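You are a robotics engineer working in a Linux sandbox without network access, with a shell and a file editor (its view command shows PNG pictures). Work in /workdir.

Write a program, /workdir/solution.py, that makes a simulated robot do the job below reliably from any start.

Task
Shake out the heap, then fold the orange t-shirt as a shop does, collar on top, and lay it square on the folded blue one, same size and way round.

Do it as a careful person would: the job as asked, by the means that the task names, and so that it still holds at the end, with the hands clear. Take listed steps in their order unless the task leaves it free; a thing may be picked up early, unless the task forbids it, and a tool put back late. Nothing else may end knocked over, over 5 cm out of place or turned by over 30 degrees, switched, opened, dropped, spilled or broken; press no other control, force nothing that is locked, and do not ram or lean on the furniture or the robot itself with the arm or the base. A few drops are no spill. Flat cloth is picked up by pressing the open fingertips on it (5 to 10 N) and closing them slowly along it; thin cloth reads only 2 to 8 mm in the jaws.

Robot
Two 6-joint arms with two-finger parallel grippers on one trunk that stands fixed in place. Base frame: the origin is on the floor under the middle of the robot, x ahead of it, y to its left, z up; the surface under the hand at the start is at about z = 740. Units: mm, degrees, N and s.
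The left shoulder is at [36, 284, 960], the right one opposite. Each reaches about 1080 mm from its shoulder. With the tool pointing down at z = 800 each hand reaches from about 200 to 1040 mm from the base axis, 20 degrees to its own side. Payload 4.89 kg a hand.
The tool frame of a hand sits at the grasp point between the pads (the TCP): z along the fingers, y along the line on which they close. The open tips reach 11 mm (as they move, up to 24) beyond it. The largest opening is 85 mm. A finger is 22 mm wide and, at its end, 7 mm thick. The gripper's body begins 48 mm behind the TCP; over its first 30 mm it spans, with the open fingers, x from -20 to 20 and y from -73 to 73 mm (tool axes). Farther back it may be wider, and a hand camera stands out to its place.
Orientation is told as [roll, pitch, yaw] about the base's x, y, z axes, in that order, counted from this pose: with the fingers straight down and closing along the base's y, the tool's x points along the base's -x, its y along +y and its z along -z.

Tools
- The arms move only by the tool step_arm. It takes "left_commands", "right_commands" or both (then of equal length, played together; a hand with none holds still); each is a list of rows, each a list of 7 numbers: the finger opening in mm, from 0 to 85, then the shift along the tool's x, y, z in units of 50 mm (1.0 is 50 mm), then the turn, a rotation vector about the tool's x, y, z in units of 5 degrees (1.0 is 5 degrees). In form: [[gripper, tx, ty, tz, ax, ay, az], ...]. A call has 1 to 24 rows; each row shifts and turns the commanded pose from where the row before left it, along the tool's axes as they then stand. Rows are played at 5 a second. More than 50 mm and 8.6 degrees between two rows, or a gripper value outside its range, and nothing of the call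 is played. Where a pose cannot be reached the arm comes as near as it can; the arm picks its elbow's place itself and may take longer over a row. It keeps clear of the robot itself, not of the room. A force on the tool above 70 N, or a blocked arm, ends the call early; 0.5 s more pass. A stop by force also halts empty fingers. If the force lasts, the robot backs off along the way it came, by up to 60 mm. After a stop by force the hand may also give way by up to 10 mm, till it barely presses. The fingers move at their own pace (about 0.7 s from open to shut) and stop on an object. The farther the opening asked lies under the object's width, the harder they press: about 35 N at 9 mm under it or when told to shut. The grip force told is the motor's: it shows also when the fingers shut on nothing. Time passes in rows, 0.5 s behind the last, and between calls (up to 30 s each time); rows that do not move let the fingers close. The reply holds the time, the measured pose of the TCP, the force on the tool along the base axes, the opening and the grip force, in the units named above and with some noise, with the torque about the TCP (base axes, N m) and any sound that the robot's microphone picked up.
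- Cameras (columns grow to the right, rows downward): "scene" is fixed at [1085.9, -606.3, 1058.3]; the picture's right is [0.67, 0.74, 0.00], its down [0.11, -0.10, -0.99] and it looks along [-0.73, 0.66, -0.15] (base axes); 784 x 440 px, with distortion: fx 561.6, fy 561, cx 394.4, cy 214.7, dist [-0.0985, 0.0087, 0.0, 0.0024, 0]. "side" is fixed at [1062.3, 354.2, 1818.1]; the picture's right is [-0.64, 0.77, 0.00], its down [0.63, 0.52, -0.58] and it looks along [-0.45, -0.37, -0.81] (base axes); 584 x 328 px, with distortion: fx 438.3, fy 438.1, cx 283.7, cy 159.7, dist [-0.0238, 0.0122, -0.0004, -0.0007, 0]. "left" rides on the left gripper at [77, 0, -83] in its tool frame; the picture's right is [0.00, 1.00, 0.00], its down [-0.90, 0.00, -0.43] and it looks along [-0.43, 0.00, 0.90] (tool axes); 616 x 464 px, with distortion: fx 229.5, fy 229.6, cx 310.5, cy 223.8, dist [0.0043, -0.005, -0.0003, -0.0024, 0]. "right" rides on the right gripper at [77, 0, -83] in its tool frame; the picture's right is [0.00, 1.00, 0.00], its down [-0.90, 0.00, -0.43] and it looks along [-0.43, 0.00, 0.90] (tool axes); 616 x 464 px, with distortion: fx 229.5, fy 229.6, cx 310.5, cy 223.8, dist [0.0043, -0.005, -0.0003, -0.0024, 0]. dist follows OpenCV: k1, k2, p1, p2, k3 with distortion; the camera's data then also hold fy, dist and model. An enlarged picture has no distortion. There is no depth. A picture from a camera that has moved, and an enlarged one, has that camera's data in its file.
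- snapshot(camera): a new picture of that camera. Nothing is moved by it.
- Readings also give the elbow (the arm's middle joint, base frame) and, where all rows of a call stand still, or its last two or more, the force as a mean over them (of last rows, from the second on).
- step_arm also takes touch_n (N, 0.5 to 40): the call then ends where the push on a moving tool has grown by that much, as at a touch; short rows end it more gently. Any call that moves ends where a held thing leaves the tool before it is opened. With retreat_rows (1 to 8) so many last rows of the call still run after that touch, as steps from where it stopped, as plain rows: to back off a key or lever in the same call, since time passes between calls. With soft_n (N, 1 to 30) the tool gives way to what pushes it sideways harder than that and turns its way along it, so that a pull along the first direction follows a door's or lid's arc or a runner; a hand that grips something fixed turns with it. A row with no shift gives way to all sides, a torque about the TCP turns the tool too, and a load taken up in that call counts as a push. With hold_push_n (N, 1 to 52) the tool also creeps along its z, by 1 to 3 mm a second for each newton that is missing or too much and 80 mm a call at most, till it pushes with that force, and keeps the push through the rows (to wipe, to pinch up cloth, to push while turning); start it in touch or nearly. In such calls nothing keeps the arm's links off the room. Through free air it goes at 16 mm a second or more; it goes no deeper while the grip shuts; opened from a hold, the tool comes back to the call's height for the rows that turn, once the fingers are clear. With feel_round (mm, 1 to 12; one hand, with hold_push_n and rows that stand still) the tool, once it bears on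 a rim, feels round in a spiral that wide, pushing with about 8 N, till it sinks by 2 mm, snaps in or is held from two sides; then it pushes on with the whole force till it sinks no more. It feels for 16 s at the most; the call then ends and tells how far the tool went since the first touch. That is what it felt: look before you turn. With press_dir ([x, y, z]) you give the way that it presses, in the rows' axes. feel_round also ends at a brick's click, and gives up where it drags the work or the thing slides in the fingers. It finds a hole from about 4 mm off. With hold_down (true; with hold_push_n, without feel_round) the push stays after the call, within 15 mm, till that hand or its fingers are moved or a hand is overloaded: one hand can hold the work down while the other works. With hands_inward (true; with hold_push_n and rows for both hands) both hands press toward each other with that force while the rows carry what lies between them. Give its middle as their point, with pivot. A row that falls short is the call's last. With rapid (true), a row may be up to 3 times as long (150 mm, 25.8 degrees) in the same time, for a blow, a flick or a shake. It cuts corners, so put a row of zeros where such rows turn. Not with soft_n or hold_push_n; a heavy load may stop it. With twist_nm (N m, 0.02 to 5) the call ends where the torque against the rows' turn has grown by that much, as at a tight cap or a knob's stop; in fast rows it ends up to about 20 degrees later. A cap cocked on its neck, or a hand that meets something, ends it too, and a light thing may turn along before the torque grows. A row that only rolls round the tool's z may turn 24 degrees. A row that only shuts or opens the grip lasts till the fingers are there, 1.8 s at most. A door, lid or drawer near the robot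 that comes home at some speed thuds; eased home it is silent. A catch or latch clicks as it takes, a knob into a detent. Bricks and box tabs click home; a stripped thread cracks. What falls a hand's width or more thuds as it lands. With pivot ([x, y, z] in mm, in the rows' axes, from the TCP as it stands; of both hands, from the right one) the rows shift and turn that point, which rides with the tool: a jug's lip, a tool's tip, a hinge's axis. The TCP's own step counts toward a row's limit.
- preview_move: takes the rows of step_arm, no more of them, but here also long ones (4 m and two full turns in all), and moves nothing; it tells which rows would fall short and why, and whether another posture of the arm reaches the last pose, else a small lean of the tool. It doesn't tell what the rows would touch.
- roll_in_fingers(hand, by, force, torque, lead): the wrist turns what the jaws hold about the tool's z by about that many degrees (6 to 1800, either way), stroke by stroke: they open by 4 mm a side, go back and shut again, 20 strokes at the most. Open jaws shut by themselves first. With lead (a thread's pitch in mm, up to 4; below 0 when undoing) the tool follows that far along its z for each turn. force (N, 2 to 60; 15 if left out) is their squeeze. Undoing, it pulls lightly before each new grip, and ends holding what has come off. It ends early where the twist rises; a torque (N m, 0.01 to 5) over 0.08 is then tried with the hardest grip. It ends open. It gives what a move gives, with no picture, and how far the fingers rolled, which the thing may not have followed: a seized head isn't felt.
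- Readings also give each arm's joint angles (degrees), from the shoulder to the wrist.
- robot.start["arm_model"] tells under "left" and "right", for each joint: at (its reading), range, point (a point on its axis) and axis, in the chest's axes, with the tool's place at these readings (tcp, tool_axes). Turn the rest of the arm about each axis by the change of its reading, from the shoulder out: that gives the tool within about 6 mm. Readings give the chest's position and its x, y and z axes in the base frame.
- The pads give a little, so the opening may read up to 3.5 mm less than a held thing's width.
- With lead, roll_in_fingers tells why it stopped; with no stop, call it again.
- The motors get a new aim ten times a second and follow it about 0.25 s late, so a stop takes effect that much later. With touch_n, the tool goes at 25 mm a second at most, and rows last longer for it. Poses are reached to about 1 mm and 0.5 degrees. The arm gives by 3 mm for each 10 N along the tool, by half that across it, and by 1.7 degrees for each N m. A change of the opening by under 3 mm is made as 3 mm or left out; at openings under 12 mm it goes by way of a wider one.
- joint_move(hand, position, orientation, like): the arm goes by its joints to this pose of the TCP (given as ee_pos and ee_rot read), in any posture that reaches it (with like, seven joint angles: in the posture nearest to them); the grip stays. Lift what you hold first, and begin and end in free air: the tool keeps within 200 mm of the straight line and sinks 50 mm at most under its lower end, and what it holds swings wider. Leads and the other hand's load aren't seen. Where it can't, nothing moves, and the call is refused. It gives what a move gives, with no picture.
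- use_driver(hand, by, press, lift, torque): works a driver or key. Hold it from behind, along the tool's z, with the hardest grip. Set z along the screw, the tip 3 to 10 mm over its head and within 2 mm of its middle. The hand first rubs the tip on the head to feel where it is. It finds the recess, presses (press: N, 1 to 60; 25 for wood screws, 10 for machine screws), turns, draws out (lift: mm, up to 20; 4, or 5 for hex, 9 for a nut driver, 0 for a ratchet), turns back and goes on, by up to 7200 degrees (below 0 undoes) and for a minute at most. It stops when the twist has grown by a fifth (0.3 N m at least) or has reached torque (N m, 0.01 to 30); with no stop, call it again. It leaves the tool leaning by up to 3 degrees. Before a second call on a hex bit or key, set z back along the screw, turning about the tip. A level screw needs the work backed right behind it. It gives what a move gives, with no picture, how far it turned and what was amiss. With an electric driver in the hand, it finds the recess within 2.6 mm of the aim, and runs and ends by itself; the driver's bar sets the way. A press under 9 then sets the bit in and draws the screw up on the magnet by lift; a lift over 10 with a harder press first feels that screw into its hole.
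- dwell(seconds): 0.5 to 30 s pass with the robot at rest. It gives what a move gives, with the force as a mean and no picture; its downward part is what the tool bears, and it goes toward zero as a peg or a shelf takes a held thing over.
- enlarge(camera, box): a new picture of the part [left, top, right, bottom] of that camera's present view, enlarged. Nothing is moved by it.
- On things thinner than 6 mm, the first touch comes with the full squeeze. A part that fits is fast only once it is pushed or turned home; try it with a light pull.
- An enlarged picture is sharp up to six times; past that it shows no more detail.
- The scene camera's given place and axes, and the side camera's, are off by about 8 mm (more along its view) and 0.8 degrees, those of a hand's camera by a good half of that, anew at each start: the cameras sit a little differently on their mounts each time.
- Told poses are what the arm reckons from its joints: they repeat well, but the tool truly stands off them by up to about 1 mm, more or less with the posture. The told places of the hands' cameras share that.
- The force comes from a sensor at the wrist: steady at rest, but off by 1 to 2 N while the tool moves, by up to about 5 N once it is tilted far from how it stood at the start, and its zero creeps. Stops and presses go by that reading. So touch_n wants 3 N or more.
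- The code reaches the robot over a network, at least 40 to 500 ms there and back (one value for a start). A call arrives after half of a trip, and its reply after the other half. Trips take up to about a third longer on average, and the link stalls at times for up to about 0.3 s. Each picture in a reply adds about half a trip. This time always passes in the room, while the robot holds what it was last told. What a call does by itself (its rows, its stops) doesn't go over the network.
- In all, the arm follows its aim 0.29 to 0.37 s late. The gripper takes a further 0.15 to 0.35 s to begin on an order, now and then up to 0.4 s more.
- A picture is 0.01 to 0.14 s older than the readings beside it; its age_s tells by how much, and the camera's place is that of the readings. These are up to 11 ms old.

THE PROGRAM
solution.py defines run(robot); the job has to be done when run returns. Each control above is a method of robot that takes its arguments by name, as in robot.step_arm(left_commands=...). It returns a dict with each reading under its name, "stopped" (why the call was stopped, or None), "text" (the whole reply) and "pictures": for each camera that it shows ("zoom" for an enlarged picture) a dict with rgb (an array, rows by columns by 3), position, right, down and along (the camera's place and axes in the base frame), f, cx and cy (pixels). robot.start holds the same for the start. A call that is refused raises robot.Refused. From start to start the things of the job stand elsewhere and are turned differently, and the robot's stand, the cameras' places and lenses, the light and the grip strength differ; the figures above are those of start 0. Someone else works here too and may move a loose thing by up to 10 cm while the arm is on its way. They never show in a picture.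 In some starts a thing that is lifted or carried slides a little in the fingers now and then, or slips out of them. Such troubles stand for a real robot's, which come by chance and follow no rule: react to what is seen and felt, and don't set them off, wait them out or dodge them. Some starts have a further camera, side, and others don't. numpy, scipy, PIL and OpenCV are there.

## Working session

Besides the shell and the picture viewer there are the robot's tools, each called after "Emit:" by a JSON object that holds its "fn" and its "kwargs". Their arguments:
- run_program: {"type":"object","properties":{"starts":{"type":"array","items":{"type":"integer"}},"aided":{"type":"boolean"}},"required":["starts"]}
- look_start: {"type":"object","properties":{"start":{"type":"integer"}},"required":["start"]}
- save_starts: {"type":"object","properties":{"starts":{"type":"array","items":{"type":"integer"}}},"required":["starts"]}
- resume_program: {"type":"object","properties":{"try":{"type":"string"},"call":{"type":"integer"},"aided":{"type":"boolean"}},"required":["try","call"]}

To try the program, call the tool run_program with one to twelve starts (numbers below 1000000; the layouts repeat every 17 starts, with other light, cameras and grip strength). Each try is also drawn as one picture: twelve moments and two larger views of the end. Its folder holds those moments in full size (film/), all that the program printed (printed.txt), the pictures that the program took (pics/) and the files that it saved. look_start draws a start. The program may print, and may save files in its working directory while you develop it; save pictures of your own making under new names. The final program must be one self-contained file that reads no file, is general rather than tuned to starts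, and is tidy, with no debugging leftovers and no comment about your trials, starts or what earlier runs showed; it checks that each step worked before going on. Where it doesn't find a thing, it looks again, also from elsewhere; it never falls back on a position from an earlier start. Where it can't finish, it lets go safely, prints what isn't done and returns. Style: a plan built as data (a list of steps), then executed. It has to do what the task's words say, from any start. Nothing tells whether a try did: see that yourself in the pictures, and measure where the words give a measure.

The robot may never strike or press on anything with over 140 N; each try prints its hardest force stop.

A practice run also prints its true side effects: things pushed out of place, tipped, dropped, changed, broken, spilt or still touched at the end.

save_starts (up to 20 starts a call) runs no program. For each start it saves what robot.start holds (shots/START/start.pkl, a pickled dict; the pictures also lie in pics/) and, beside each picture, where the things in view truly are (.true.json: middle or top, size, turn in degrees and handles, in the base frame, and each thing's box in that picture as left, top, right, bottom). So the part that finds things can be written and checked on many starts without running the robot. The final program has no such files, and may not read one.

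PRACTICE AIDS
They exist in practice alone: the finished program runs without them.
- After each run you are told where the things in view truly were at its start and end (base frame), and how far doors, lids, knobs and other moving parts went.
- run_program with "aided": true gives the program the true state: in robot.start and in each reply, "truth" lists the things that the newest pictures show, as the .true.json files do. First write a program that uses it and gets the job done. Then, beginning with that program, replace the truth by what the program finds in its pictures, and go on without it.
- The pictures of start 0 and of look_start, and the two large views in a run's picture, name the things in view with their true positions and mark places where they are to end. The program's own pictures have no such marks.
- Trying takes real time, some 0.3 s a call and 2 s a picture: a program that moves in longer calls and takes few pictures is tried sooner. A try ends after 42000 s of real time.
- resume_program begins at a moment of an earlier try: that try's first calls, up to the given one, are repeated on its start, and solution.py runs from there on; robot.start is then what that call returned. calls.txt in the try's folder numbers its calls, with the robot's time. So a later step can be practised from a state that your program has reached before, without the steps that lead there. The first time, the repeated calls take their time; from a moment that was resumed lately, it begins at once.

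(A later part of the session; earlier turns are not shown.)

```bash
cd /workdir && cat s/d_job.py
```

```text
# ---------------------------------------------------------------- where to work

# In the work frame, whose a runs from the collar to the hem: the outline (a, b) of the spread shirt,
# the places of its cuffs when it is first laid down, and where the left and the right hand pinch it.
FOOTPRINT = np.array([(a, side * b) for side in (1, -1) for a, b in
                      [(208, 0), (208, 80), *((a, 162) for a in range(208, -1, -26)),
                       (-55, 225), (-120, 235), (-170, 180), (-222, 60)]], float)
CUFFS = vec((-170, 228), (-170, -228))
PINCHES = [((180, 145), (-105, 220)), ((215, 63), (215, -63))]
FAR_HEM, FAR_SLEEVE = (180, -145), (-105, -220)


def awkwardness(frame):
    """How hard the arms have to stretch; where the left hand misses the far corner, the right one takes it."""
    def strain(hand, place):
        s = stretch(hand, at(frame.point(*place), 0), tool(0))
        return (s - np.clip(s, 300, 770)) ** 2 / 100

    pinches = sum(strain("left", left) + strain("right", right) for left, right in PINCHES)
    far_side = strain("right", FAR_SLEEVE) + min(strain("left", FAR_HEM), 70 + strain("right", FAR_HEM))
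    return (frame.heading - 45) ** 2 / 10 + pinches + far_side


def beside(box, places):
    """How far places lie outside a box; below 0 they are inside."""
    return (abs(box.frame.local(places)) - vec(box.long, box.wide) / 2).max(-1)


def crowding(frame):
    """How near the arms come to each other while they lay the shirt out."""
    def shortfall(a, z, half):
        ways = abreast(frame.moved(a), z, half, pitches=(0, 0))
        return max(60 - gap({hand: within_reach(hand, way.place, way.R) for hand, way in ways.items()}), 0)

    return shortfall(-170, 170, 232) + shortfall(-175, 335, 139)


def work_frame(view, free, pile):
    """The frame in which the spread shirt has room (free: a map of that) and both hands reach all of it."""
    options = []
    for origin in view.places[::2, ::2][(free[::2, ::2] > 160) & (view.places[::2, ::2, 0] < 800)]:
        for angle in range(30, 60, 5):
            frame = Frame(origin, angle)
            outline, cuffs = (origin + points @ np.array([frame.ahead, frame.left]) for points in (FOOTPRINT, CUFFS))
            margin = min(view.value(free, outline).min(), beside(pile, np.vstack([outline, cuffs])).min() - 20)
            if margin > 4:
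                options.append((max(35 - margin, 0) ** 2 / 15 + awkwardness(frame), frame))
    if not options:
        raise Missed("the table has no room for the shirt")
    options.sort(key=lambda option: option[0])
    return min(options[:200], key=lambda option: option[0] + crowding(option[1]))[1]


class Job:
    """The robot and what it knows of the scene."""

    def __init__(self, robot):
        self.arms = Arms(robot)
        self.eyes = Eyes(robot, self.arms)
        self.on_table = None  # tells how far places lie within the table's edge
        self.pile = self.pile_top = None  # the blue shirt's box and height
        self.work = self.axis = None  # frames: the work place, and the hem of the spread shirt
        self.top = None  # the a of the collar in the hem's frame
        self.sought = self.seen = None  # where and how to look for the shirt, and its outline if that is up to date
        self.by_the_cuffs = False  # whether the shirt was last laid down by its cuffs
        self.misses = 0  # of the present step
        self.balks = 0  # tries to shake the shirt out that did not lift it; they lead on to other grips

    def expect(self, middle, height=640, z=3):
        self.sought, self.seen = (middle, height, z), None

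    def lift_off(self):
        """The whole shirt is about to leave its place, for the work place."""
        self.axis, self.by_the_cuffs, self.balks = None, False, 0
        self.expect(self.work.origin)

    def shirt(self):
        if self.seen is None:
            self.seen = self.eyes.outline("orange", *self.sought)
        return self.seen

    def measure_pile(self, middle):
        blue = self.eyes.outline("blue", middle, 440, 50, measure=True)
        box = blue.collar_box()
        if not (blue.whole and blue.area > 0.85 * box.long * box.wide and 0.6 < box.wide / box.long < 0.95):
            raise Missed("the blue shirt does not show as a whole")
        self.pile = Box(box.frame, box.long + 2 * SOFT_EDGE, box.wide + 2 * SOFT_EDGE)
        self.pile_top = blue.view.z + SOFT_EDGE

    def take(self, grips, opening, floor=-1.0, least=EMPTY):
        """Pinch the shirt if it still lies as it was seen; after a miss, wider and a little harder."""
        if grips is None:
            raise Spoilt("the hands cannot reach the cloth")
        if floor < 20 and any(beside(self.pile, grip.place) < 20 for grip in grips.values()):
            raise Spoilt("the cloth lies on the pile")
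        shirt, self.seen = self.seen, None
        opening += 6 * self.misses
        self.arms.hover(grips, opening)
        for hand, grip in grips.items():
            if self.misses < 2 and not shirt.lies_as_in(self.eyes.glance(hand, grip.place, 60, shirt.view.z)):
                raise Missed("the shirt has been moved")
        self.arms.pinch(grips, opening, floor - self.misses, least if self.misses < 2 else EMPTY)

    def let_go(self):
        """Trail what a hand still holds out over the work place, and leave both hands open above the table."""
        arms, self.seen = self.arms, None
        hand = min(arms.holding, default=None)
        arms.holding &= {hand}
        arms.move({other: Way(opening=40) for other in SIDE if other != hand}, REST)
        if hand is not None:
            self.lift_off()
            R = tool(self.work.heading - 90 * SIDE[hand])

            def way(a, z, stride=SLOW):
                return {hand: Way(at(self.work.point(a, 30 * SIDE[hand]), z), R, stride=stride)}

            arms.move(arms.lift(430), {other: parked(other) for other in SIDE if other != hand})
            arms.move(way(150, 460, 80), *(way(150, z, FAST) for z in SHAKE))
            arms.move(way(-60, 170), way(-200, 15))
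            arms.release({hand: Way(opening=45)})
        arms.move(arms.lift(170))


# ---------------------------------------------------------------- ways of moving cloth

SHAKE = (450, 340, 340, 450, 450, 340, 340, 430)
TAUT = 14.0  # a side that one hand folds is drawn so far toward the hem, to straighten it
NARROWER = ((-300, -20), (1, 36))  # at these a, than the pile: the hem's folds open a little as the shirt is carried
ALL_LAYERS = 2.5  # the least that the jaws read on all the layers of the folded hem
PARCEL_HALF = 63.0  # half the distance between the hands on the folded shirt


def swing(begin, end, heights):
    """Frames with their heights on the way from one frame to another, turning by little each time."""
    turn = wrap(end.heading - begin.heading)
    for share in np.linspace(0, 1, int(abs(turn) // 35) + 2)[1:]:
        yield (Frame(begin.origin + share * (end.origin - begin.origin), begin.heading + share * turn),
               np.interp(share, (0, 1), heights))


def held_line(arms):
    """The frame between the two hands, and half their distance."""
    left, right = (arms.place(hand)[:2] for hand in SIDE)
    return Frame((left + right) / 2, heading(right - left) + 90), length(right - left) / 2


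def lay_down(job, frame, half, way, opening):
    """Lay the hanging shirt out along a way of points (a, z), and leave it."""
    job.arms.move(*(abreast(frame.moved(a), z, half) for a, z in way))
    job.arms.release(both(Way(opening=opening)), abreast(frame.moved(way[-1][0]), 65, half + 8))


def fold_over(job, landings, bow, roll, opening):
    """Carry the pinched edge in an arc to its landings (hand: place), and stroke it flat with open fingers.

    If a hand loses the cloth on the way up, the other one lays its part back."""
    arms = job.arms
    starts = {hand: (arms.place(hand)[:2], arms.wished[hand]) for hand in landings}

    def station(share, beyond=0.0, up=0.0, roll=roll, jaws=None):
        ways = {}
        for hand, (start, R) in starts.items():
            way, turn = landings[hand][:2] - start, math.pi * share
            place = start + way * (1 - math.cos(turn)) / 2 + beyond * unit(way)
            z = bow * length(way) / 2 * math.sin(turn) + share * landings[hand][2] + up
            rolled = math.degrees(math.asin(-R[:2, 2] @ unit(way)))
            leans = [lean(R, -way, (roll - less - rolled) * max(share - 0.3, 0) / 0.7) for less in range(0, 31, 3)]
            S = next((S for S in leans if clears(hand, at(place, z), S, job.on_table)), leans[-1])
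            ways[hand] = Way(at(place, z), S, jaws)
        return ways

    try:
        arms.move(*(station(k / 8) for k in range(1, 6)))
    except Slipped:
        arms.move(station(2 / 8), station(1 / 8), station(0, up=5))
        arms.release(station(0, up=5, jaws=30), station(0, up=60))
        raise Missed("the cloth slipped out of the fingers") from None
    try:
        arms.move(*(station(k / 8) for k in range(6, 9)))
    except Slipped:
        arms.move(station(1))
    stroke = [station(1, beyond, up, roll / 3) for beyond, up in ((15, -2), (42, -3), (42, 60))]
    arms.release(station(1, jaws=opening), *stroke)


def side_places(job, side):
    """Where to pinch one side of the spread shirt: where the sleeve stands out most, and by the hem's corner."""
    shirt = job.shirt()
    a, b = job.axis.local(shirt.view.places[shirt.mask]).T
    upper = a < -200
    sleeve = a[upper & (side * b > (side * b)[upper].max() - 20)].mean()
    hem = a[np.argmax(a + side * b)] - 25
    return {part: job.axis.point(a, side * ((side * shirt.sides(job.axis, a, 10)).max() - inset))
            for part, a, inset in (("sleeve", sleeve, 17), ("hem", hem, 13))}


def side_grips(job, places):
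    """Who takes which of the places (hand: part) and with what grips: all at once if that can be, else the first."""
    yaws = {"left": job.axis.heading + 180, "right": job.axis.heading}
    singly = [{hand: next(iter(places))} for hand in ("right", "left")]
    for parts in [{"left": "hem", "right": "sleeve"}] * (len(places) == 2) + singly:
        grips = pinch_grips({hand: Grip(places[part], yaws[hand], 0) for hand, part in parts.items()}, job.on_table)
        at_ease = grips and all(grip.pitch > -14 and abs(grip.yaw - yaws[hand]) < 35 for hand, grip in grips.items())
        if at_ease or grips and len(parts) == 1:
            return parts, grips
    raise Spoilt("the hands cannot reach the cloth")


def corner_grips(job):
    """Grips on two corners that lie on the bare table, or None.

    The cuffs are best, where they can be told; else the crisper and the further apart the better."""
    shirt = job.shirt()
    axis = job.axis or (shirt.hem() or [None])[0]

    def merit(corner):
        a, b = axis.local(corner.place) if axis else (0, 0)
        return corner.crispness + 2 * (a < -200 and abs(b) > 0.58 * HEM)

    corners = [(corner.place + 19 * corner.inward, merit(corner)) for corner in shirt.corners()]
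    corners = [(p, merit) for p, merit in corners if beside(job.pile, p) > 30 and job.on_table(p) > 10]
    pairs = [(p_merit + q_merit + length(q - p) / 300, p, q) for (p, p_merit), (q, q_merit)
             in itertools.permutations(corners, 2) if length(q - p) > 140 and abs(wrap(heading(q - p) + 80)) <= 90]
    options = (pinch_grips(facing({"left": p, "right": q}), job.on_table)
               for _, p, q in sorted(pairs, key=lambda pair: -pair[0]))
    return next(itertools.islice(filter(None, options), job.balks // 2, None), None)


def fetch(job):
    """Pinch the shirt with one hand, wherever that is clear of the pile's rim and of the table's edge."""
    shirt = job.shirt()
    corners = sorted(shirt.corners(), key=lambda corner: -corner.crispness)
    inside = shirt.view.places[::20, ::20][room(shirt.view, shirt.mask)[::20, ::20] > 20]
    for place in ([corner.place + 22 * corner.inward for corner in corners] + list(inside))[job.balks // 2:]:
        if -35 < beside(job.pile, place) < 55 or job.on_table(place) < 25:
            continue
        for hand in sorted(SIDE, key=lambda hand: abs(length(place - SHOULDER[hand][:2]) - 520)):
            grips = pinch_grips({hand: Grip(place, heading(place - SHOULDER[hand][:2]), 0)}, job.on_table)
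            if grips:
                job.seen = None
                job.arms.hover(grips, 45)
                job.arms.pinch(grips, 45, job.arms.feel(hand, grips[hand], 45, 140) - 4)
                return
    raise Missed("no hand reaches the shirt")


def parcel_way(frame, z, pitches, roll=0):
    """A station for the hands on the folded shirt, as near to these pitches and this roll as the arms reach.

    Rolling about the shirt's edge only shifts it a little; a change of pitch twists it and may open its folds."""
    def rolled(angle):
        ways, cost, ahead = {}, 0.3 * abs(angle - roll), 0.5 * np.clip(roll - angle, 0, roll)
        for (hand, side), pitch in zip(SIDE.items(), pitches):
            options = {change: Way(at(frame.point(ahead, side * PARCEL_HALF), z),
                                   lean(tool(frame.heading - 90 * side, pitch + change), frame.ahead, angle))
                       for change in range(-20, 31, 2)}
            costs = {change: max(change, -3 * change) + 5 * misreach(hand, way) for change, way in options.items()}
            ways[hand], cost = options[min(costs, key=costs.get)], cost + min(costs.values())
        return cost + 3 * max(38 - gap(ways), 0), ways

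    ways = min(map(rolled, range(-30, 46, 5)), key=lambda option: option[0])[1]
    shift = sum(within_reach(hand, way.place, way.R)[0] - way.place for hand, way in ways.items())
    return {hand: way._replace(place=way.place + shift) for hand, way in ways.items()}


def parcel_grips(job, frame, half, wished):
    pitches = close_abreast(frame, 0, half, wished)
    return pinch_grips({hand: Grip(frame.point(0, side * half), frame.heading - 90 * side, pitch)
                        for (hand, side), pitch in zip(SIDE.items(), pitches)}, job.on_table)


def follow_pile(job):
    """From where the hands are, see whether the pile has been moved, and take its new place if so."""
    views = [job.eyes.glance(hand, job.pile.frame.origin, 280, job.pile_top - SOFT_EDGE) for hand in SIDE]
    try:
        box = Outline(views[0], views[0].blue | views[1].blue).box(job.pile.frame.heading)
    except Missed:
        return
    now = job.pile._replace(frame=box.frame)
    if misfit(job, box, 2 * SOFT_EDGE) < 10 and misplacement(now, job.pile) > 15:
        job.pile = now


def misplacement(box, pile):
    """How far the edges of a box lie off those of the pile, at the worst corner."""
    return max(abs(pile.frame.local(box.frame.point(a * box.long / 2, b * box.wide / 2))
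                   - vec(a * pile.long, b * pile.wide) / 2).max() for a in (1, -1) for b in (1, -1))


def carry_to_pile(job, edge, to_collar, floor, long):
    """Pinch the folded shirt at its fold (edge), hang it collar down and lay it out over the pile.

    The collar lies ahead of that frame (to_collar 1) or behind it (-1)."""
    arms, end = job.arms, 22 - long / 2
    at_the_pile = close_abreast(job.pile.frame.moved(end), job.pile_top, PARCEL_HALF, (6, 16))
    grips = parcel_grips(job, edge, PARCEL_HALF, at_the_pile)
    job.take(grips, 50, floor + 3)
    job.expect(job.pile.frame.origin, 450, job.pile_top + 16)
    pitches = [grips[hand].pitch for hand in SIDE]
    lifting = [(edge.moved(to_collar * a), floor + z) for a, z in ((40, 110), (130, 210), (140, 240))]
    beyond = job.pile.frame.moved(job.pile.long / 2 + 15)
    crossing = swing(lifting[-1][0], beyond, job.pile_top + vec(235, 210))
    arms.move(*(parcel_way(frame, z, pitches) for frame, z in [*lifting, *crossing]))
    follow_pile(job)

    def station(a, z):
        return parcel_way(job.pile.frame.moved(end + a), job.pile_top + z, pitches, roll=20)

    arms.move(station(170, 170), station(115, 135), station(38, 60), station(0, 15))
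    arms.release(both(Way(opening=36)), station(-18, 24), station(-45, 24), station(-45, 100))


# ---------------------------------------------------------------- the steps

def look_round(job):
    """Find the table, the pile, the heap and a place to work."""
    arms, eyes = job.arms, job.eyes
    eyes.survey()
    maps = eyes.maps(0)
    bare = maps[0].places[room(maps[0], mostly(maps, "table")) > 80]
    spot = min(bare, key=lambda place: length(place - SHOULDER["right"][:2] - 520 * along(20)), default=None)
    if spot is None:
        raise Missed("no bare part of the table is in view")
    arms.hover({"right": Grip(spot, 0, 0)}, 30)
    arms.table += arms.feel("right", Grip(spot, 0, 0), 30, 45)
    arms.take_bearings()

    job.measure_pile(eyes.find("blue", 50))
    maps = eyes.maps(0)
    top = table_top(maps)
    job.on_table = functools.partial(maps[0].value, room(maps[0], top))
    things = morph(~np.any([view.table | view.orange for view in maps], 0), cv2.MORPH_OPEN, 2)
    things &= beside(job.pile, maps[0].places) > 50
    job.work = work_frame(maps[0], room(maps[0], top & ~things), job.pile)
    job.expect(eyes.find("orange", 10), 420)


def shake_out(job):
    """Lift the shirt by two corners, draw it taut, shake it and lay it out so that its hem shows."""
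    arms, grips = job.arms, corner_grips(job)
    job.balks += 1
    if grips is None:
        fetch(job)
        job.let_go()
        grips = corner_grips(job)
    job.take(grips, 30)
    job.lift_off()
    line, half = held_line(arms)
    aloft = job.work.moved(60)
    arms.move(*(abreast(frame, z, half, stride=80) for frame, z in [(line, 80), *swing(line, aloft, (80, 400))]))
    arms.move(abreast(aloft, 400, 240, stride=10), touch_n=3.5)
    half = held_line(arms)[1] - 10
    arms.move(*(abreast(aloft, z, half, stride=FAST) for z in SHAKE))
    job.by_the_cuffs = half > 0.58 * HEM
    way = [(110, 330), (-70, 120), (-170, 12)] if job.by_the_cuffs else [(-230, 430), (90, 100), (200, 6)]
    lay_down(job, job.work, half, way, 45)
    if job.shirt().hem() is None:
        raise Spoilt("the hem does not show yet")


def lies_flat(shirt):
    """Whether the shirt shows its full width from the hem to the shoulders, and the dip of its neck."""
    if shirt.hem() is None:
        return False
    axis = shirt.hem()[0]
    top = shirt.extent(axis)[0]
    if not LENGTH - 25 < -top < LENGTH + 20:
        return False
    body, arms, shoulders = (abs(vec(*(shirt.sides(axis, a) for a in stations)))
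                             for stations in ((-25, -100, -170), (top + 110, top + 160), (top + 55,)))
    return (abs(body - HEM / 2).max() < 15 and arms.min() > HEM / 2 - 15 and shoulders.min() > 0.36 * HEM
            and shirt.extent(axis, 0, 10)[0] > top + 3)


def spread(job):
    """Lift the shirt by the corners of its hem and draw it out flat over the work place."""
    hem = job.shirt().hem()
    if hem is None:
        raise Spoilt("the hem does not show")
    edge = hem[0].moved(-12, angle=180 * (abs(hem[0].heading) > 100))
    places = {hand: edge.point(0, side * (hem[1] / 2 - 18)) for hand, side in SIDE.items()}
    job.take(pinch_grips(facing(places), job.on_table), 28)
    a, z = (-175, 335) if job.by_the_cuffs and abs(wrap(edge.heading - job.work.heading)) < 30 else (-220, 430)
    job.lift_off()
    half = min(HEM / 2 - 20, hem[1] / 2 - 8)
    job.arms.move(*(abreast(*way, half) for way in swing(edge, job.work.moved(a), (60, z))))
    lay_down(job, job.work, half, [(90, 100), (200, 4)], 30)
    shirt = job.shirt()
    if not lies_flat(shirt):
        raise (Spoilt if job.misses else Missed)("the shirt does not lie flat")
    hem = shirt.hem()[0]
    axis = Frame(hem.origin, heading(hem.origin - shirt.neck(hem)))
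    if np.ptp([shirt.extent(axis, side * COLLAR / 2, 10)[0] for side in SIDE.values()]) > 22 and not job.misses:
        raise Missed("a point of the collar lies tucked under")
    job.axis, job.top = axis, shirt.extent(axis)[0]


def lay_face_down(job):
    """If the print shows, turn the shirt over like a page and spread it again."""
    if job.shirt().print_area < 1200:
        return
    places = side_places(job, 1)
    job.take(pinch_grips(facing({"left": places["hem"], "right": places["sleeve"]}), job.on_table), 28)
    job.lift_off()
    line, half = held_line(job.arms)
    across = job.work.moved(job.work.local(line.origin)[0], angle=-90)
    lay_down(job, across, half, [(-130, 200), (-235, 410), (60, 110), (185, 6)], 30)
    raise Spoilt("the shirt lay face up and has been turned over")


def fold_side(job, side):
    """Fold one side in with its sleeve; what stays outside is pinched again."""
    def fold_line(a):
        """How far out the fold belongs; the second one makes up for a little of what the first lies off."""
        half = (job.pile.wide - np.interp(a, *NARROWER)) / 2
        return half if side < 0 else half + np.clip(shirt.sides(job.axis, a, 20)[0] + half + 3, -8, 8)

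    def outside(place):
        a, b = job.axis.local(place)
        return side * b - fold_line(a)

    def landing(part, place):
        on_top = 20 + 4 * side if part == "sleeve" else 16 + 2 * side
        return at(place - side * (2 * outside(place) - 15 + 5 * side) * job.axis.left, on_top)

    landings = {}
    for rounds_left in (3, 2, 1, 0):
        shirt = job.shirt()
        if abs(shirt.extent(job.axis) - (job.top, 15)).max() > 28:
            raise Spoilt("the shirt has shifted")
        places = {part: place for part, place in side_places(job, side).items() if outside(place) > 14}
        if not places or not rounds_left:
            break
        landings = {part: landings.get(part, landing(part, place)) for part, place in places.items()}
        parts, grips = side_grips(job, places)
        if len(places) > len(parts):
            landings["hem"] += at(TAUT * job.axis.ahead, 0)
        job.take(grips, 28)
        fold_over(job, {hand: landings.pop(part) for hand, part in parts.items()}, bow=0.9, roll=30, opening=22)
    for a in range(-25, -350, -40):
        off = abs((side * shirt.sides(job.axis, a)).max() - fold_line(a))
        if off > np.interp(a, (-300, -20), (22, 30)):
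            raise Spoilt(f"the fold lies {off:.0f} mm off")


def misfit(job, box, slack=0.0):
    return max(abs(box.long + slack - job.pile.long), abs(box.wide + slack - job.pile.wide))


def fold_hem(job):
    """Fold the hem up to the shoulders."""
    shirt = job.shirt()
    strip, long, _ = shirt.box(job.axis.heading)
    if abs(long + job.top - 15) > 30:
        raise Spoilt("the shirt does not lie as a strip")
    if abs(strip.local(shirt.neck(strip))[1]) > 22:
        raise Spoilt("the collar does not lie in the middle")
    fold = job.pile.long - 4 - long / 2
    right, left = shirt.sides(strip, long / 2 - 28)
    middle, half = (left + right) / 2, np.clip((left - right) / 2 - 23, 48, PARCEL_HALF)
    end = np.mean([shirt.extent(strip, middle + side * half, 10)[1] for side in SIDE.values()]) - 15
    job.take(parcel_grips(job, strip.moved(end, middle), half, (14, 14)), 40, -0.5, ALL_LAYERS)
    job.expect(strip.point(fold - job.pile.long / 2), 480, 12)
    fold_over(job, {hand: at(strip.point(2 * fold - end + 38, side * half), 28) for hand, side in SIDE.items()},
              bow=0.85, roll=20, opening=26)
    box = job.shirt().box(strip.heading)
    if misfit(job, box, 8) > 22 or job.shirt().area < 0.82 * box.long * box.wide:
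        raise Spoilt(f"the folded shirt measures {box.long:.0f} by {box.wide:.0f} mm")


def stack(job):
    """Turn the folded shirt over onto the pile."""
    shirt = job.shirt()
    job.measure_pile(job.pile.frame.origin)
    box = shirt.box(job.axis.heading)
    carry_to_pile(job, box.frame.moved(shirt.extent(box.frame, 0, 75)[1] - 13), -1, 0.0, box.long)


def square_up(job):
    """See that the shirt lies square on the pile, collar on top in the middle; lay it again where it lies off."""
    for rounds_left in (2, 1, 0):
        shirt = job.shirt()
        box = shirt.box(job.pile.frame.heading)
        if misfit(job, box) > 24 or shirt.print_area < 1200 or shirt.area < 0.8 * box.long * box.wide:
            raise Spoilt(f"the shirt lies untidy on the pile, {box.long:.0f} by {box.wide:.0f} mm")
        if shirt.bulge(box) > 16:
            raise Spoilt(f"a part of the shirt sticks out by {shirt.bulge(box):.0f} mm")
        neck = shirt.neck(box.frame.moved(angle=180))
        edges, collar = misplacement(box, job.pile), abs(job.pile.frame.local(neck)[1])
        bared = shirt.view.blue & ~morph(shirt.mask, cv2.MORPH_DILATE, 30) & (beside(job.pile, shirt.view.places) < 100)
        fold = box.frame.moved(shirt.extent(box.frame, 0, 75)[0] + 13)
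        can_lay_again = rounds_left and all(beside(job.pile, fold.point(0, b)) < 0 for b in (-70, 70))
        if can_lay_again and (edges > 17 or collar > 19):
            carry_to_pile(job, fold.moved(angle=heading(fold.local(neck)) / 2), 1, job.pile_top, box.long - 12)
        elif edges > 22 or collar > 25 or bared.sum() > 500:
            raise Spoilt("the shirt lies off the pile")
        else:
            print(f"The shirt lies on the pile: {box.long:.0f} by {box.wide:.0f} mm, its edges within {edges:.0f} mm, "
                  f"its collar {collar:.0f} mm from the middle.")
            return


# A step that misses is tried again; after three misses, or if it spoils the shirt, the job goes back.
Step = namedtuple("Step", "name action arguments back_to")
PLAN = [
    Step("look round", look_round, (), "look round"),
    Step("shake out the heap", shake_out, (), "shake out the heap"),
    Step("spread the shirt", spread, (), "shake out the heap"),
    Step("lay it face down", lay_face_down, (), "spread the shirt"),
    Step("fold in the far side", fold_side, (-1,), "spread the shirt"),
    Step("fold in the near side", fold_side, (1,), "shake out the heap"),
    Step("fold up the hem", fold_hem, (), "shake out the heap"),
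    Step("lay it on the pile", stack, (), "shake out the heap"),
    Step("square it up", square_up, (), "shake out the heap"),
]
MOST_SETBACKS, MOST_SECONDS = 30, 1200


def run(robot):
    job, names = Job(robot), [step.name for step in PLAN]
    troubles = (Missed, Spoilt, robot.Refused, ValueError, cv2.error)  # the last two: a picture lacks a shape
    index = setbacks = 0
    while index < len(PLAN):
        step = PLAN[index]
        try:
            step.action(job, *step.arguments)
            index, job.misses = index + 1, 0
        except troubles as trouble:
            print(f"{step.name}: {trouble}")
            setbacks, job.misses = setbacks + 1, job.misses + 1
            if job.misses == 3 or not isinstance(trouble, Missed):
                index, job.misses = names.index(step.back_to), 0
            for _ in range(3):
                with contextlib.suppress(*troubles):
                    job.let_go()
                    break
            if setbacks > MOST_SETBACKS or job.arms.reading["time_s"] > MOST_SECONDS:
                break
    with contextlib.suppress(*troubles):
        job.arms.release(both(Way(opening=OPEN)), job.arms.lift(170), {hand: parked(hand) for hand in SIDE})
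    if index < len(PLAN):
        print("Not done: " + ", ".join(names[index:]))
```

```bash
cd /workdir && cat s/a_base.py s/b_vision.py
```

```text
"""Shake out the orange t-shirt, fold it as a shop does and lay it square on the folded blue one.

The job is the list PLAN at the end of this file. Each step looks at the shirt, moves it with both
hands and checks the outcome. Lengths are in mm and angles in degrees; heights count from the table
top, and a hand's place is that of its shut finger tips.
"""
import contextlib
import functools
import itertools
import math
from collections import namedtuple

import cv2
import numpy as np
from scipy.optimize import least_squares
from scipy.spatial.transform import Rotation

# The robot
SIDE = {"left": 1, "right": -1}
SHOULDER = {hand: np.array([60.0, 420.0 * side, 220.0]) for hand, side in SIDE.items()}
UPPER_ARM, FOREARM, WRIST_OFFSET, WRIST, HAND = 425.0, 392.0, 127.0, 100.0, 266.0
MOST_BENT, MOST_STRETCHED = 172.0, 808.0  # from the shoulder to the wrist
MOST_TWIST = 168  # of the last joint, to either side
MOST_PITCH = 36  # beyond this, the camera under a pitched hand meets the table
TIPS = 24.0  # the shut tips beyond the TCP
LENS = np.array([77.0, 0.0, -83.0 - TIPS])  # a hand's camera from the tips, in tool axes
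CLEAR_ROWS = 258  # further down, the fingers stand in a hand camera's picture
OPEN, SHUT, EMPTY = 85.0, 0.0, 0.8  # openings; cloth in the jaws reads more than EMPTY
SLOW, FAST = 48.0, 140.0  # a hand's way in one row
TABLE = 740.0  # the table's height over the floor, until it has been felt
WORKTOP = 180.0  # furniture beside the table may stand so much higher

# The shirt
HEM, LENGTH, COLLAR = 318.0, 425.0, 98.0
SOFT_EDGE = 5.5  # a folded shirt is rounded, and shows so much smaller on each side than it is

UP = np.array([0.0, 0.0, 1.0])


class Missed(Exception):
    """A step did not work, but can be tried again from how the shirt lies."""


class Spoilt(Exception):
    """A step left the shirt in a state from which the job has to go back."""


class Slipped(Spoilt):
    """A hand has lost the cloth."""


# ---------------------------------------------------------------- geometry

def vec(*values):
    return np.array(values, float)


def at(place, z):
    return vec(place[0], place[1], z)


def length(v):
    return float(np.linalg.norm(v))


def unit(v):
    return v / np.maximum(np.linalg.norm(v, axis=-1, keepdims=True), 1e-9)


def along(angle):
    return vec(math.cos(math.radians(angle)), math.sin(math.radians(angle)))


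def heading(v):
    return math.degrees(math.atan2(v[1], v[0]))


def wrap(angle):
    return (angle + 180) % 360 - 180


def turned(rotation_vector):
    return cv2.Rodrigues(np.radians(rotation_vector))[0]


def turn_between(R, S):
    return Rotation.from_matrix(R.T @ S).as_rotvec(degrees=True)


def lean(R, toward, angle):
    """The tool R, leaned so that its fingers point toward a level direction."""
    return turned(angle * unit(vec(toward[1], -toward[0], 0))) @ R


def tool(yaw, pitch=0.0):
    """Fingers down, then pitched to point toward yaw; the jaws close across that direction."""
    return lean(turned(yaw * UP) @ np.diag([-1.0, 1.0, -1.0]), along(yaw), pitch)


class Frame:
    """Level axes: a runs along the heading, b to its left."""

    def __init__(self, origin, angle):
        self.origin, self.heading = np.array(origin[:2], float), wrap(angle)
        self.ahead, self.left = along(angle), along(angle + 90)

    def point(self, a, b=0.0):
        return self.origin + a * self.ahead + b * self.left

    def local(self, points):
        return (points - self.origin) @ np.array([self.ahead, self.left]).T

    def moved(self, a=0.0, b=0.0, angle=0.0):
        return Frame(self.point(a, b), self.heading + angle)


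# ---------------------------------------------------------------- what the arms can reach

def wrist_of(hand, p, R):
    """From the shoulder: the wrist's middle, its knuckle, and the normal of the arm's plane."""
    w = p - HAND * R[:, 2] - SHOULDER[hand]
    angle = math.atan2(w[1], w[0]) + SIDE[hand] * math.asin(min(WRIST_OFFSET / math.hypot(w[0], w[1]), 1))
    nx, ny = -math.sin(angle), math.cos(angle)
    x, y, z = R[:, 2]
    return w, w - WRIST * unit(vec(-z * ny, z * nx, x * ny - y * nx)), vec(nx, ny, 0)


def stretch(hand, p, R):
    _, knuckle, normal = wrist_of(hand, p, R)
    return length(knuckle + SIDE[hand] * WRIST_OFFSET * normal)


def twist(hand, p, R):
    """How far the last joint is turned from the middle of its range."""
    w, knuckle, _ = wrist_of(hand, p, R)
    return -heading((knuckle - w) @ R)


def reaches(hand, p, R):
    return abs(twist(hand, p, R)) < MOST_TWIST and MOST_BENT <= stretch(hand, p, R) <= MOST_STRETCHED


def within_reach(hand, p, R):
    """The pose itself if the arm is long enough for it; else leaned outward, and at last drawn in."""
    outward = unit(at(p - SHOULDER[hand], 0))
    best = (np.inf, R)
    for angle in range(66):
        S = lean(R, outward, angle)
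        excess = stretch(hand, p, S) - MOST_STRETCHED
        if excess <= 0:
            return p, S
        best = min(best, (excess, S), key=lambda option: option[0])
    return p - best[0] * outward, best[1]


def arm_spheres(hand, p, R):
    w, knuckle, normal = wrist_of(hand, p, R)
    inward, ahead = -SIDE[hand] * normal, np.cross(normal, UP)
    end = knuckle - WRIST_OFFSET * inward
    d = length(end)
    bend = math.acos(np.clip((UPPER_ARM ** 2 + d * d - FOREARM ** 2) / (2 * UPPER_ARM * d), -1, 1))
    rise = math.atan2(end[2], end @ ahead) + bend
    elbow = UPPER_ARM * (math.cos(rise) * ahead + math.sin(rise) * UP)
    lens = p + R @ LENS - SHOULDER[hand]
    links = [(138 * inward, elbow + 138 * inward, 60), (elbow, end, 48), (end - 20 * inward, knuckle, 52),
             (knuckle, w, 52), (w, w + 190 * R[:, 2], 48), (lens, lens, 35)]
    middles = np.vstack([np.linspace(a, b, 6) for a, b, _ in links])
    return SHOULDER[hand] + middles, np.repeat([radius for _, _, radius in links], 6)


def gap(poses):
    """The least room between the two arms."""
    if len(poses) < 2:
        return np.inf
    (p, r), (q, s) = (arm_spheres(hand, *poses[hand][:2]) for hand in SIDE)
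    return float((np.linalg.norm(p[:, None] - q, axis=2) - r[:, None] - s).min())


def clears(hand, p, R, on_table):
    """Whether forearm and wrist are over the table wherever they come lower than a worktop."""
    middles, radii = (values[6:24] for values in arm_spheres(hand, p, R))
    return ((middles[:, 2] - radii > WORKTOP) | (on_table(middles[:, :2]) > radii)).all()


Grip = namedtuple("Grip", "place yaw pitch")


def pinch_grips(wishes, on_table):
    """The grips nearest to the wished ones (hand: Grip) that the arms can take together, or None.

    The tool is only turned and pitched, so that both finger tips stay at one height."""
    def pose(grip):
        return at(grip.place, 0), tool(grip.yaw, grip.pitch)

    def fits(hand, grip):
        return reaches(hand, *pose(grip)) and clears(hand, *pose(grip), on_table)

    changes = sorted(itertools.product(range(-90, 91, 15), range(-48, 37, 4)),
                     key=lambda change: math.hypot(change[0] / 2.5, change[1]))
    for apart in (0, 8, 16, 24):
        grips = {}
        for hand, (place, yaw, pitch) in wishes.items():
            options = (Grip(place, yaw + turn, min(pitch + apart + more, MOST_PITCH)) for turn, more in changes)
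            grips[hand] = next((grip for grip in options if fits(hand, grip)), None)
        if any(grip is None for grip in grips.values()):
            return None
        if gap({hand: pose(grip) for hand, grip in grips.items()}) > 32:
            return grips
    return None


def facing(places, pitch=0.0):
    """Wishes for two hands at these places: the jaws close across the line between them."""
    yaw = heading(places["right"] - places["left"])
    return {"left": Grip(places["left"], yaw, pitch), "right": Grip(places["right"], yaw + 180, pitch)}


# ---------------------------------------------------------------- pictures

def camera_axes(picture):
    return np.array([picture["right"], picture["down"], picture["along"]], float).T


def lens_of(picture):
    K = np.array([[picture["f"], 0, picture["cx"]], [0, picture.get("fy", picture["f"]), picture["cy"]], [0, 0, 1.0]])
    return K, np.zeros(5) if picture.get("dist") is None else np.array(picture["dist"], float)


def corrected(picture, error, table=0.0):
    """The picture with its camera put right by a mount error (shift, turn), its height counted from the table."""
    axes = camera_axes(picture)
    right, down, ahead = (axes @ turned(error[3:])).T
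    position = vec(*picture["position"]) + axes @ error[:3] - table * UP
    return dict(picture, position=position, right=right, down=down, along=ahead)


def pixels(picture, points):
    K, (k1, k2, p1, p2, k3) = lens_of(picture)
    q = (points - picture["position"]) @ camera_axes(picture)
    x, y = (np.clip(q[..., i] / np.maximum(q[..., 2], 1e-3), -3, 3) for i in (0, 1))
    r2 = x * x + y * y
    radial = 1 + k1 * r2 + k2 * r2 ** 2 + k3 * r2 ** 3
    u = K[0, 0] * (x * radial + 2 * p1 * x * y + p2 * (r2 + 2 * x * x)) + K[0, 2]
    v = K[1, 1] * (y * radial + p1 * (r2 + 2 * y * y) + 2 * p2 * x * y) + K[1, 2]
    return np.where(r2 < 3.2, u, -1e4).astype("f4"), v.astype("f4")


def mount_errors(shots):
    """How each hand's camera sits off its told place, from the points that pictures (hand, picture) share."""
    sift = cv2.SIFT_create(1500, contrastThreshold=0.015, enable_precise_upscale=True)
    found = []
    for _, picture in shots:
        keys, looks = sift.detectAndCompute(cv2.cvtColor(picture["rgb"], cv2.COLOR_RGB2GRAY), None)
        xy = cv2.undistortPoints(np.array([[key.pt] for key in keys]), *lens_of(picture))[:, 0]
        found.append((np.c_[xy, np.ones(len(xy))], looks))
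    pairs = []
    for i, j in itertools.combinations(range(len(shots)), 2):
        nearest = cv2.BFMatcher().knnMatch(found[i][1], found[j][1], k=2)
        good = [first for first, second in nearest if first.distance < 0.8 * second.distance]
        pairs.append((i, j, found[i][0][[m.queryIdx for m in good]], found[j][0][[m.trainIdx for m in good]]))

    def by_hand(errors):
        return dict(zip(SIDE, errors.reshape(2, 6)))

    def meetings(errors):
        """For each pair of rays: their miss in pixels, how far off and how high they meet, that height in pixels."""
        pictures = [corrected(picture, by_hand(errors)[hand]) for hand, picture in shots]
        rows = []
        for i, j, a, b in pairs:
            p, q = pictures[i], pictures[j]
            a, b, base = a @ camera_axes(p).T, b @ camera_axes(q).T, q["position"] - p["position"]
            normal = np.cross(a, b)
            size = np.maximum(np.linalg.norm(normal, axis=1), 1e-5)
            s, t = ((np.cross(base, ray) * normal).sum(1) / size ** 2 for ray in (b, a))
            scale = p["f"] / np.maximum(abs(s + t) / 2, 1)
            z = p["position"][2] + s * a[:, 2]
            rows.append(np.c_[normal @ base / size * scale, np.minimum(s, t), z, z * scale * size / (a * a).sum(1)])
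        return np.vstack(rows).T

    def residuals(errors, true, floor):
        miss, _, _, off_floor = meetings(errors)
        return np.r_[miss[true] / 0.8, off_floor[floor] / 1.6, errors / usual]

    errors, usual = np.zeros(12), np.tile([4, 4, 4, 0.45, 0.45, 0.45], 2)
    for gate in (8.0, 3.0, 1.5):
        miss, far, z, off_floor = meetings(errors)
        true = (abs(miss) < gate) & (far > 200) & (z > -150)
        floor = true & (abs(off_floor) < gate) & (z < 100)
        errors = least_squares(residuals, errors, loss="soft_l1", x_scale=usual, args=(true, floor)).x
    return by_hand(errors)


def morph(mask, operation, radius):
    disc = cv2.getStructuringElement(cv2.MORPH_ELLIPSE, (2 * int(radius) + 1,) * 2)
    return cv2.morphologyEx(mask.astype("u1"), operation, disc) > 0


def largest(mask):
    """The largest patch of a mask, with its holes filled."""
    rings = cv2.findContours(mask.astype("u1"), cv2.RETR_EXTERNAL, cv2.CHAIN_APPROX_NONE)[0]
    patch = np.zeros(mask.shape, "u1")
    if rings:
        cv2.drawContours(patch, [max(rings, key=cv2.contourArea)], 0, 1, -1)
    return patch > 0


class TopView:
    """A picture redrawn as a map of the level z around a middle, with its colours sorted."""

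    def __init__(self, picture, middle, half, z, cell=1.0):
        self.picture, self.corner, self.z, self.cell = picture, middle - half, z, cell
        steps = np.arange(0, 2 * half, cell)
        self.places = self.corner + np.stack(np.meshgrid(steps, steps), -1)
        rgb, self.seen = self.redrawn(picture, z)
        r, g, b = cv2.split(cv2.GaussianBlur(rgb, (0, 0), 0.8))
        red, blue = np.log((r + 8) / (g + 8)), np.log((b + 8) / (g + 8))
        overexposed = (r > 249) & (g < 226) & (blue < -0.25)
        self.orange = self.seen & ((red > 0.3) & (red + blue > -0.13) | overexposed)
        self.blue = self.seen & (blue > 0.14) & (red < -0.08)
        self.table = self.seen & (red + blue < -0.18) & (red < -0.01)

    def redrawn(self, picture, z):
        u, v = pixels(picture, np.dstack([self.places, np.full(self.places.shape[:2], z)]))
        rows, columns = picture["rgb"].shape[:2]
        seen = (u > 0) & (u < columns - 1) & (v > 0) & (v < picture.get("clear_rows", rows) - 1)
        return cv2.remap(picture["rgb"], u, v, cv2.INTER_LINEAR).astype("f4"), seen

    def value(self, field, places):
        cells = np.rint((places - self.corner) / self.cell).astype(int).clip(0, len(field) - 1)
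        return field[cells[..., 1], cells[..., 0]]

    def heights(self, other, levels):
        """For each cell, the level at which the grain of this picture and of another one agree best."""
        def blur(field, size):
            return cv2.GaussianBlur(field, (0, 0), size / self.cell)

        def grain(picture, z):
            grey = np.log(self.redrawn(picture, z)[0] + 8).sum(2)
            return blur(grey, 1) - blur(grey, 5)

        def agreement(a, b):
            return blur(a * b, 7) / np.sqrt(blur(a * a, 7) * blur(b * b, 7) + 1e-12)

        return levels[np.argmax([agreement(grain(self.picture, z), grain(other, z)) for z in levels], 0)]


def mostly(views, colour):
    return sum(getattr(view, colour) * 2 - view.seen for view in views) > 0


def table_top(views):
    top = largest(morph(mostly(views, "table"), cv2.MORPH_OPEN, 2)).astype("u1")
    if not top.any():
        raise Missed("the table is not in view")
    return cv2.fillConvexPoly(top, cv2.convexHull(cv2.findNonZero(top)), 1) > 0


def room(view, mask):
    """For each cell, how far it lies within the mask."""
    return view.cell * cv2.distanceTransform(np.pad(mask, 1).astype("u1"), cv2.DIST_L2, 5)[1:-1, 1:-1]


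Corner = namedtuple("Corner", "place inward angle crispness index")
Box = namedtuple("Box", "frame long wide")


class Outline:
    """The outline of the largest patch of one colour in a top view; a print on the cloth belongs to it."""

    def __init__(self, view, colour):
        colour = morph(colour, cv2.MORPH_OPEN, 2)
        self.view = view
        self.mask = largest(colour | morph(largest(colour), cv2.MORPH_CLOSE, 14) & ~view.table)
        self.area = self.mask.sum() * view.cell ** 2
        if self.area < 5000:
            raise Missed("the cloth is not in view")
        self.print_area = (self.mask & ~morph(colour, cv2.MORPH_DILATE, 2)).sum() * view.cell ** 2
        self.whole = not (self.mask & morph(~np.pad(view.seen[1:-1, 1:-1], 1), cv2.MORPH_DILATE, 3)).any()
        cells = cv2.findContours(self.mask.astype("u1"), cv2.RETR_EXTERNAL, cv2.CHAIN_APPROX_NONE)[0][0][::-1, 0]
        ring = view.corner + view.cell * (cells + np.roll(cells, 1, 0) + np.roll(cells, -1, 0)) / 3
        run = np.r_[0, np.linalg.norm(np.diff(ring, axis=0), axis=1).cumsum()]
        self.ring = np.stack([np.interp(np.arange(run[-1]), run, xy) for xy in ring.T], 1)  # anticlockwise, each mm
        self.middle = (self.ring.min(0) + self.ring.max(0)) / 2

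    def extent(self, frame, near=0.0, within=np.inf):
        """From where to where the cloth reaches along the frame's a, within so much of b = near."""
        a, b = frame.local(self.ring).T
        a = a[abs(b - near) <= within]
        if not len(a):
            raise Spoilt("the cloth does not lie where it should")
        return vec(a.min(), a.max())

    def sides(self, frame, a, within=8.0):
        """The b of the cloth's right and left edge at this a."""
        return self.extent(frame.moved(angle=90), -a, within)

    def corners(self):
        """The outline's corners. Those of the garment are crisp; where it is only bent over they are round."""
        def opening(span):
            back, on = (unit(np.roll(self.ring, k, 0) - self.ring) for k in (span, -span))
            angle = np.degrees(np.arctan2(on[:, 0] * back[:, 1] - on[:, 1] * back[:, 0], (on * back).sum(1))) % 360
            return angle, unit(back + on)

        (close, _), (wide, inward) = opening(7), opening(24)
        both = close + wide
        peaks = (wide < 135) & (both <= np.min([np.roll(both, k) for k in range(-20, 21)], 0))
        crisp = np.clip((150 - close) / 45, 0, 1) * np.clip((close - wide - 70) / -45, 0, 1)
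        return [Corner(self.ring[i], inward[i], wide[i], crisp[i], i) for i in np.flatnonzero(peaks)]

    def hem(self):
        """A frame in the middle of the hem, heading away from the shirt, and the hem's length; or None.

        The hem is a straight edge of its length between two corners, and no cloth overhangs its ends."""
        best, least = None, np.inf
        for p, q in itertools.permutations(self.corners(), 2):
            span = length(q.place - p.place)
            frame = Frame((p.place + q.place) / 2, heading(q.place - p.place) - 90)
            edge = np.roll(self.ring, -p.index, 0)[:(q.index - p.index) % len(self.ring)]
            bow = abs(frame.local(edge)[:, 0]).max()
            a, b = frame.local(self.ring).T
            overhang = max(abs(b[a > -130]).max() - HEM / 2, 0)
            doubt = abs(span - HEM) / 30 + (bow + overhang) / 15 + (abs(p.angle - 90) + abs(q.angle - 90)) / 60
            if -48 < span - HEM < 18 and bow < 22 and overhang < 30 and len(edge) < 1.15 * span and doubt < least:
                best, least = (frame, span), doubt
        return best

    def neck(self, axis):
        """The middle between the two points of the collar, at the back end of a frame."""
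        def tips(middle):
            return np.mean([a[abs(b - middle - side * COLLAR / 2) < 5].min(initial=0) for side in (1, -1)])

        a, b = axis.local(self.ring).T
        middles = np.arange(-45, 46)
        reach = np.array([tips(middle) for middle in middles])
        return axis.point(reach.min(), middles[reach < reach.min() + 1.5].mean())

    def box(self, near=None):
        """The box along the line midway between the cloth's sides, headed near a heading or else the long way."""
        middle, size, angle = cv2.minAreaRect(self.ring.astype("f4"))
        quarter = int(size[1] > size[0]) if near is None else round(wrap(near - angle) / 90)
        frame, stations = Frame(middle, angle + 90 * quarter), size[quarter % 2] * np.linspace(-0.35, 0.35, 15)
        slope = np.polyfit(stations, [self.sides(frame, a).mean() for a in stations], 1)[0]
        frame = frame.moved(angle=math.degrees(slope))
        low, high = frame.local(self.ring).min(0), frame.local(self.ring).max(0)
        return Box(frame.moved(*(low + high) / 2), *(high - low))

    def bulge(self, box):
        """How far anything sticks out of the cloth's long sides."""
        edges = [abs(self.sides(box.frame, a, 2)) for a in box.long * np.linspace(-0.38, 0.38, 39)]
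        return box.wide / 2 - np.percentile(edges, 35, axis=0).min()

    def collar_box(self):
        """The box of a folded shirt, headed to the collar: neck and shoulders leave that end less full."""
        frame, long, wide = self.box()
        a = frame.local(self.view.places[self.mask])[:, 0]
        fuller_ahead = (a > long / 2 - 22).sum() > (a < 22 - long / 2).sum()
        return Box(frame.moved(angle=180 * fuller_ahead), long, wide)

    def lies_as_in(self, view):
        """Whether a later view of a part of the shirt shows its edges in the same places."""
        before = self.view.value(self.mask, view.places)
        gone = morph(before, cv2.MORPH_ERODE, 10) & view.table
        come = ~morph(before, cv2.MORPH_DILATE, 10) & view.orange
        return (gone | come).sum() * view.cell ** 2 < 250
```

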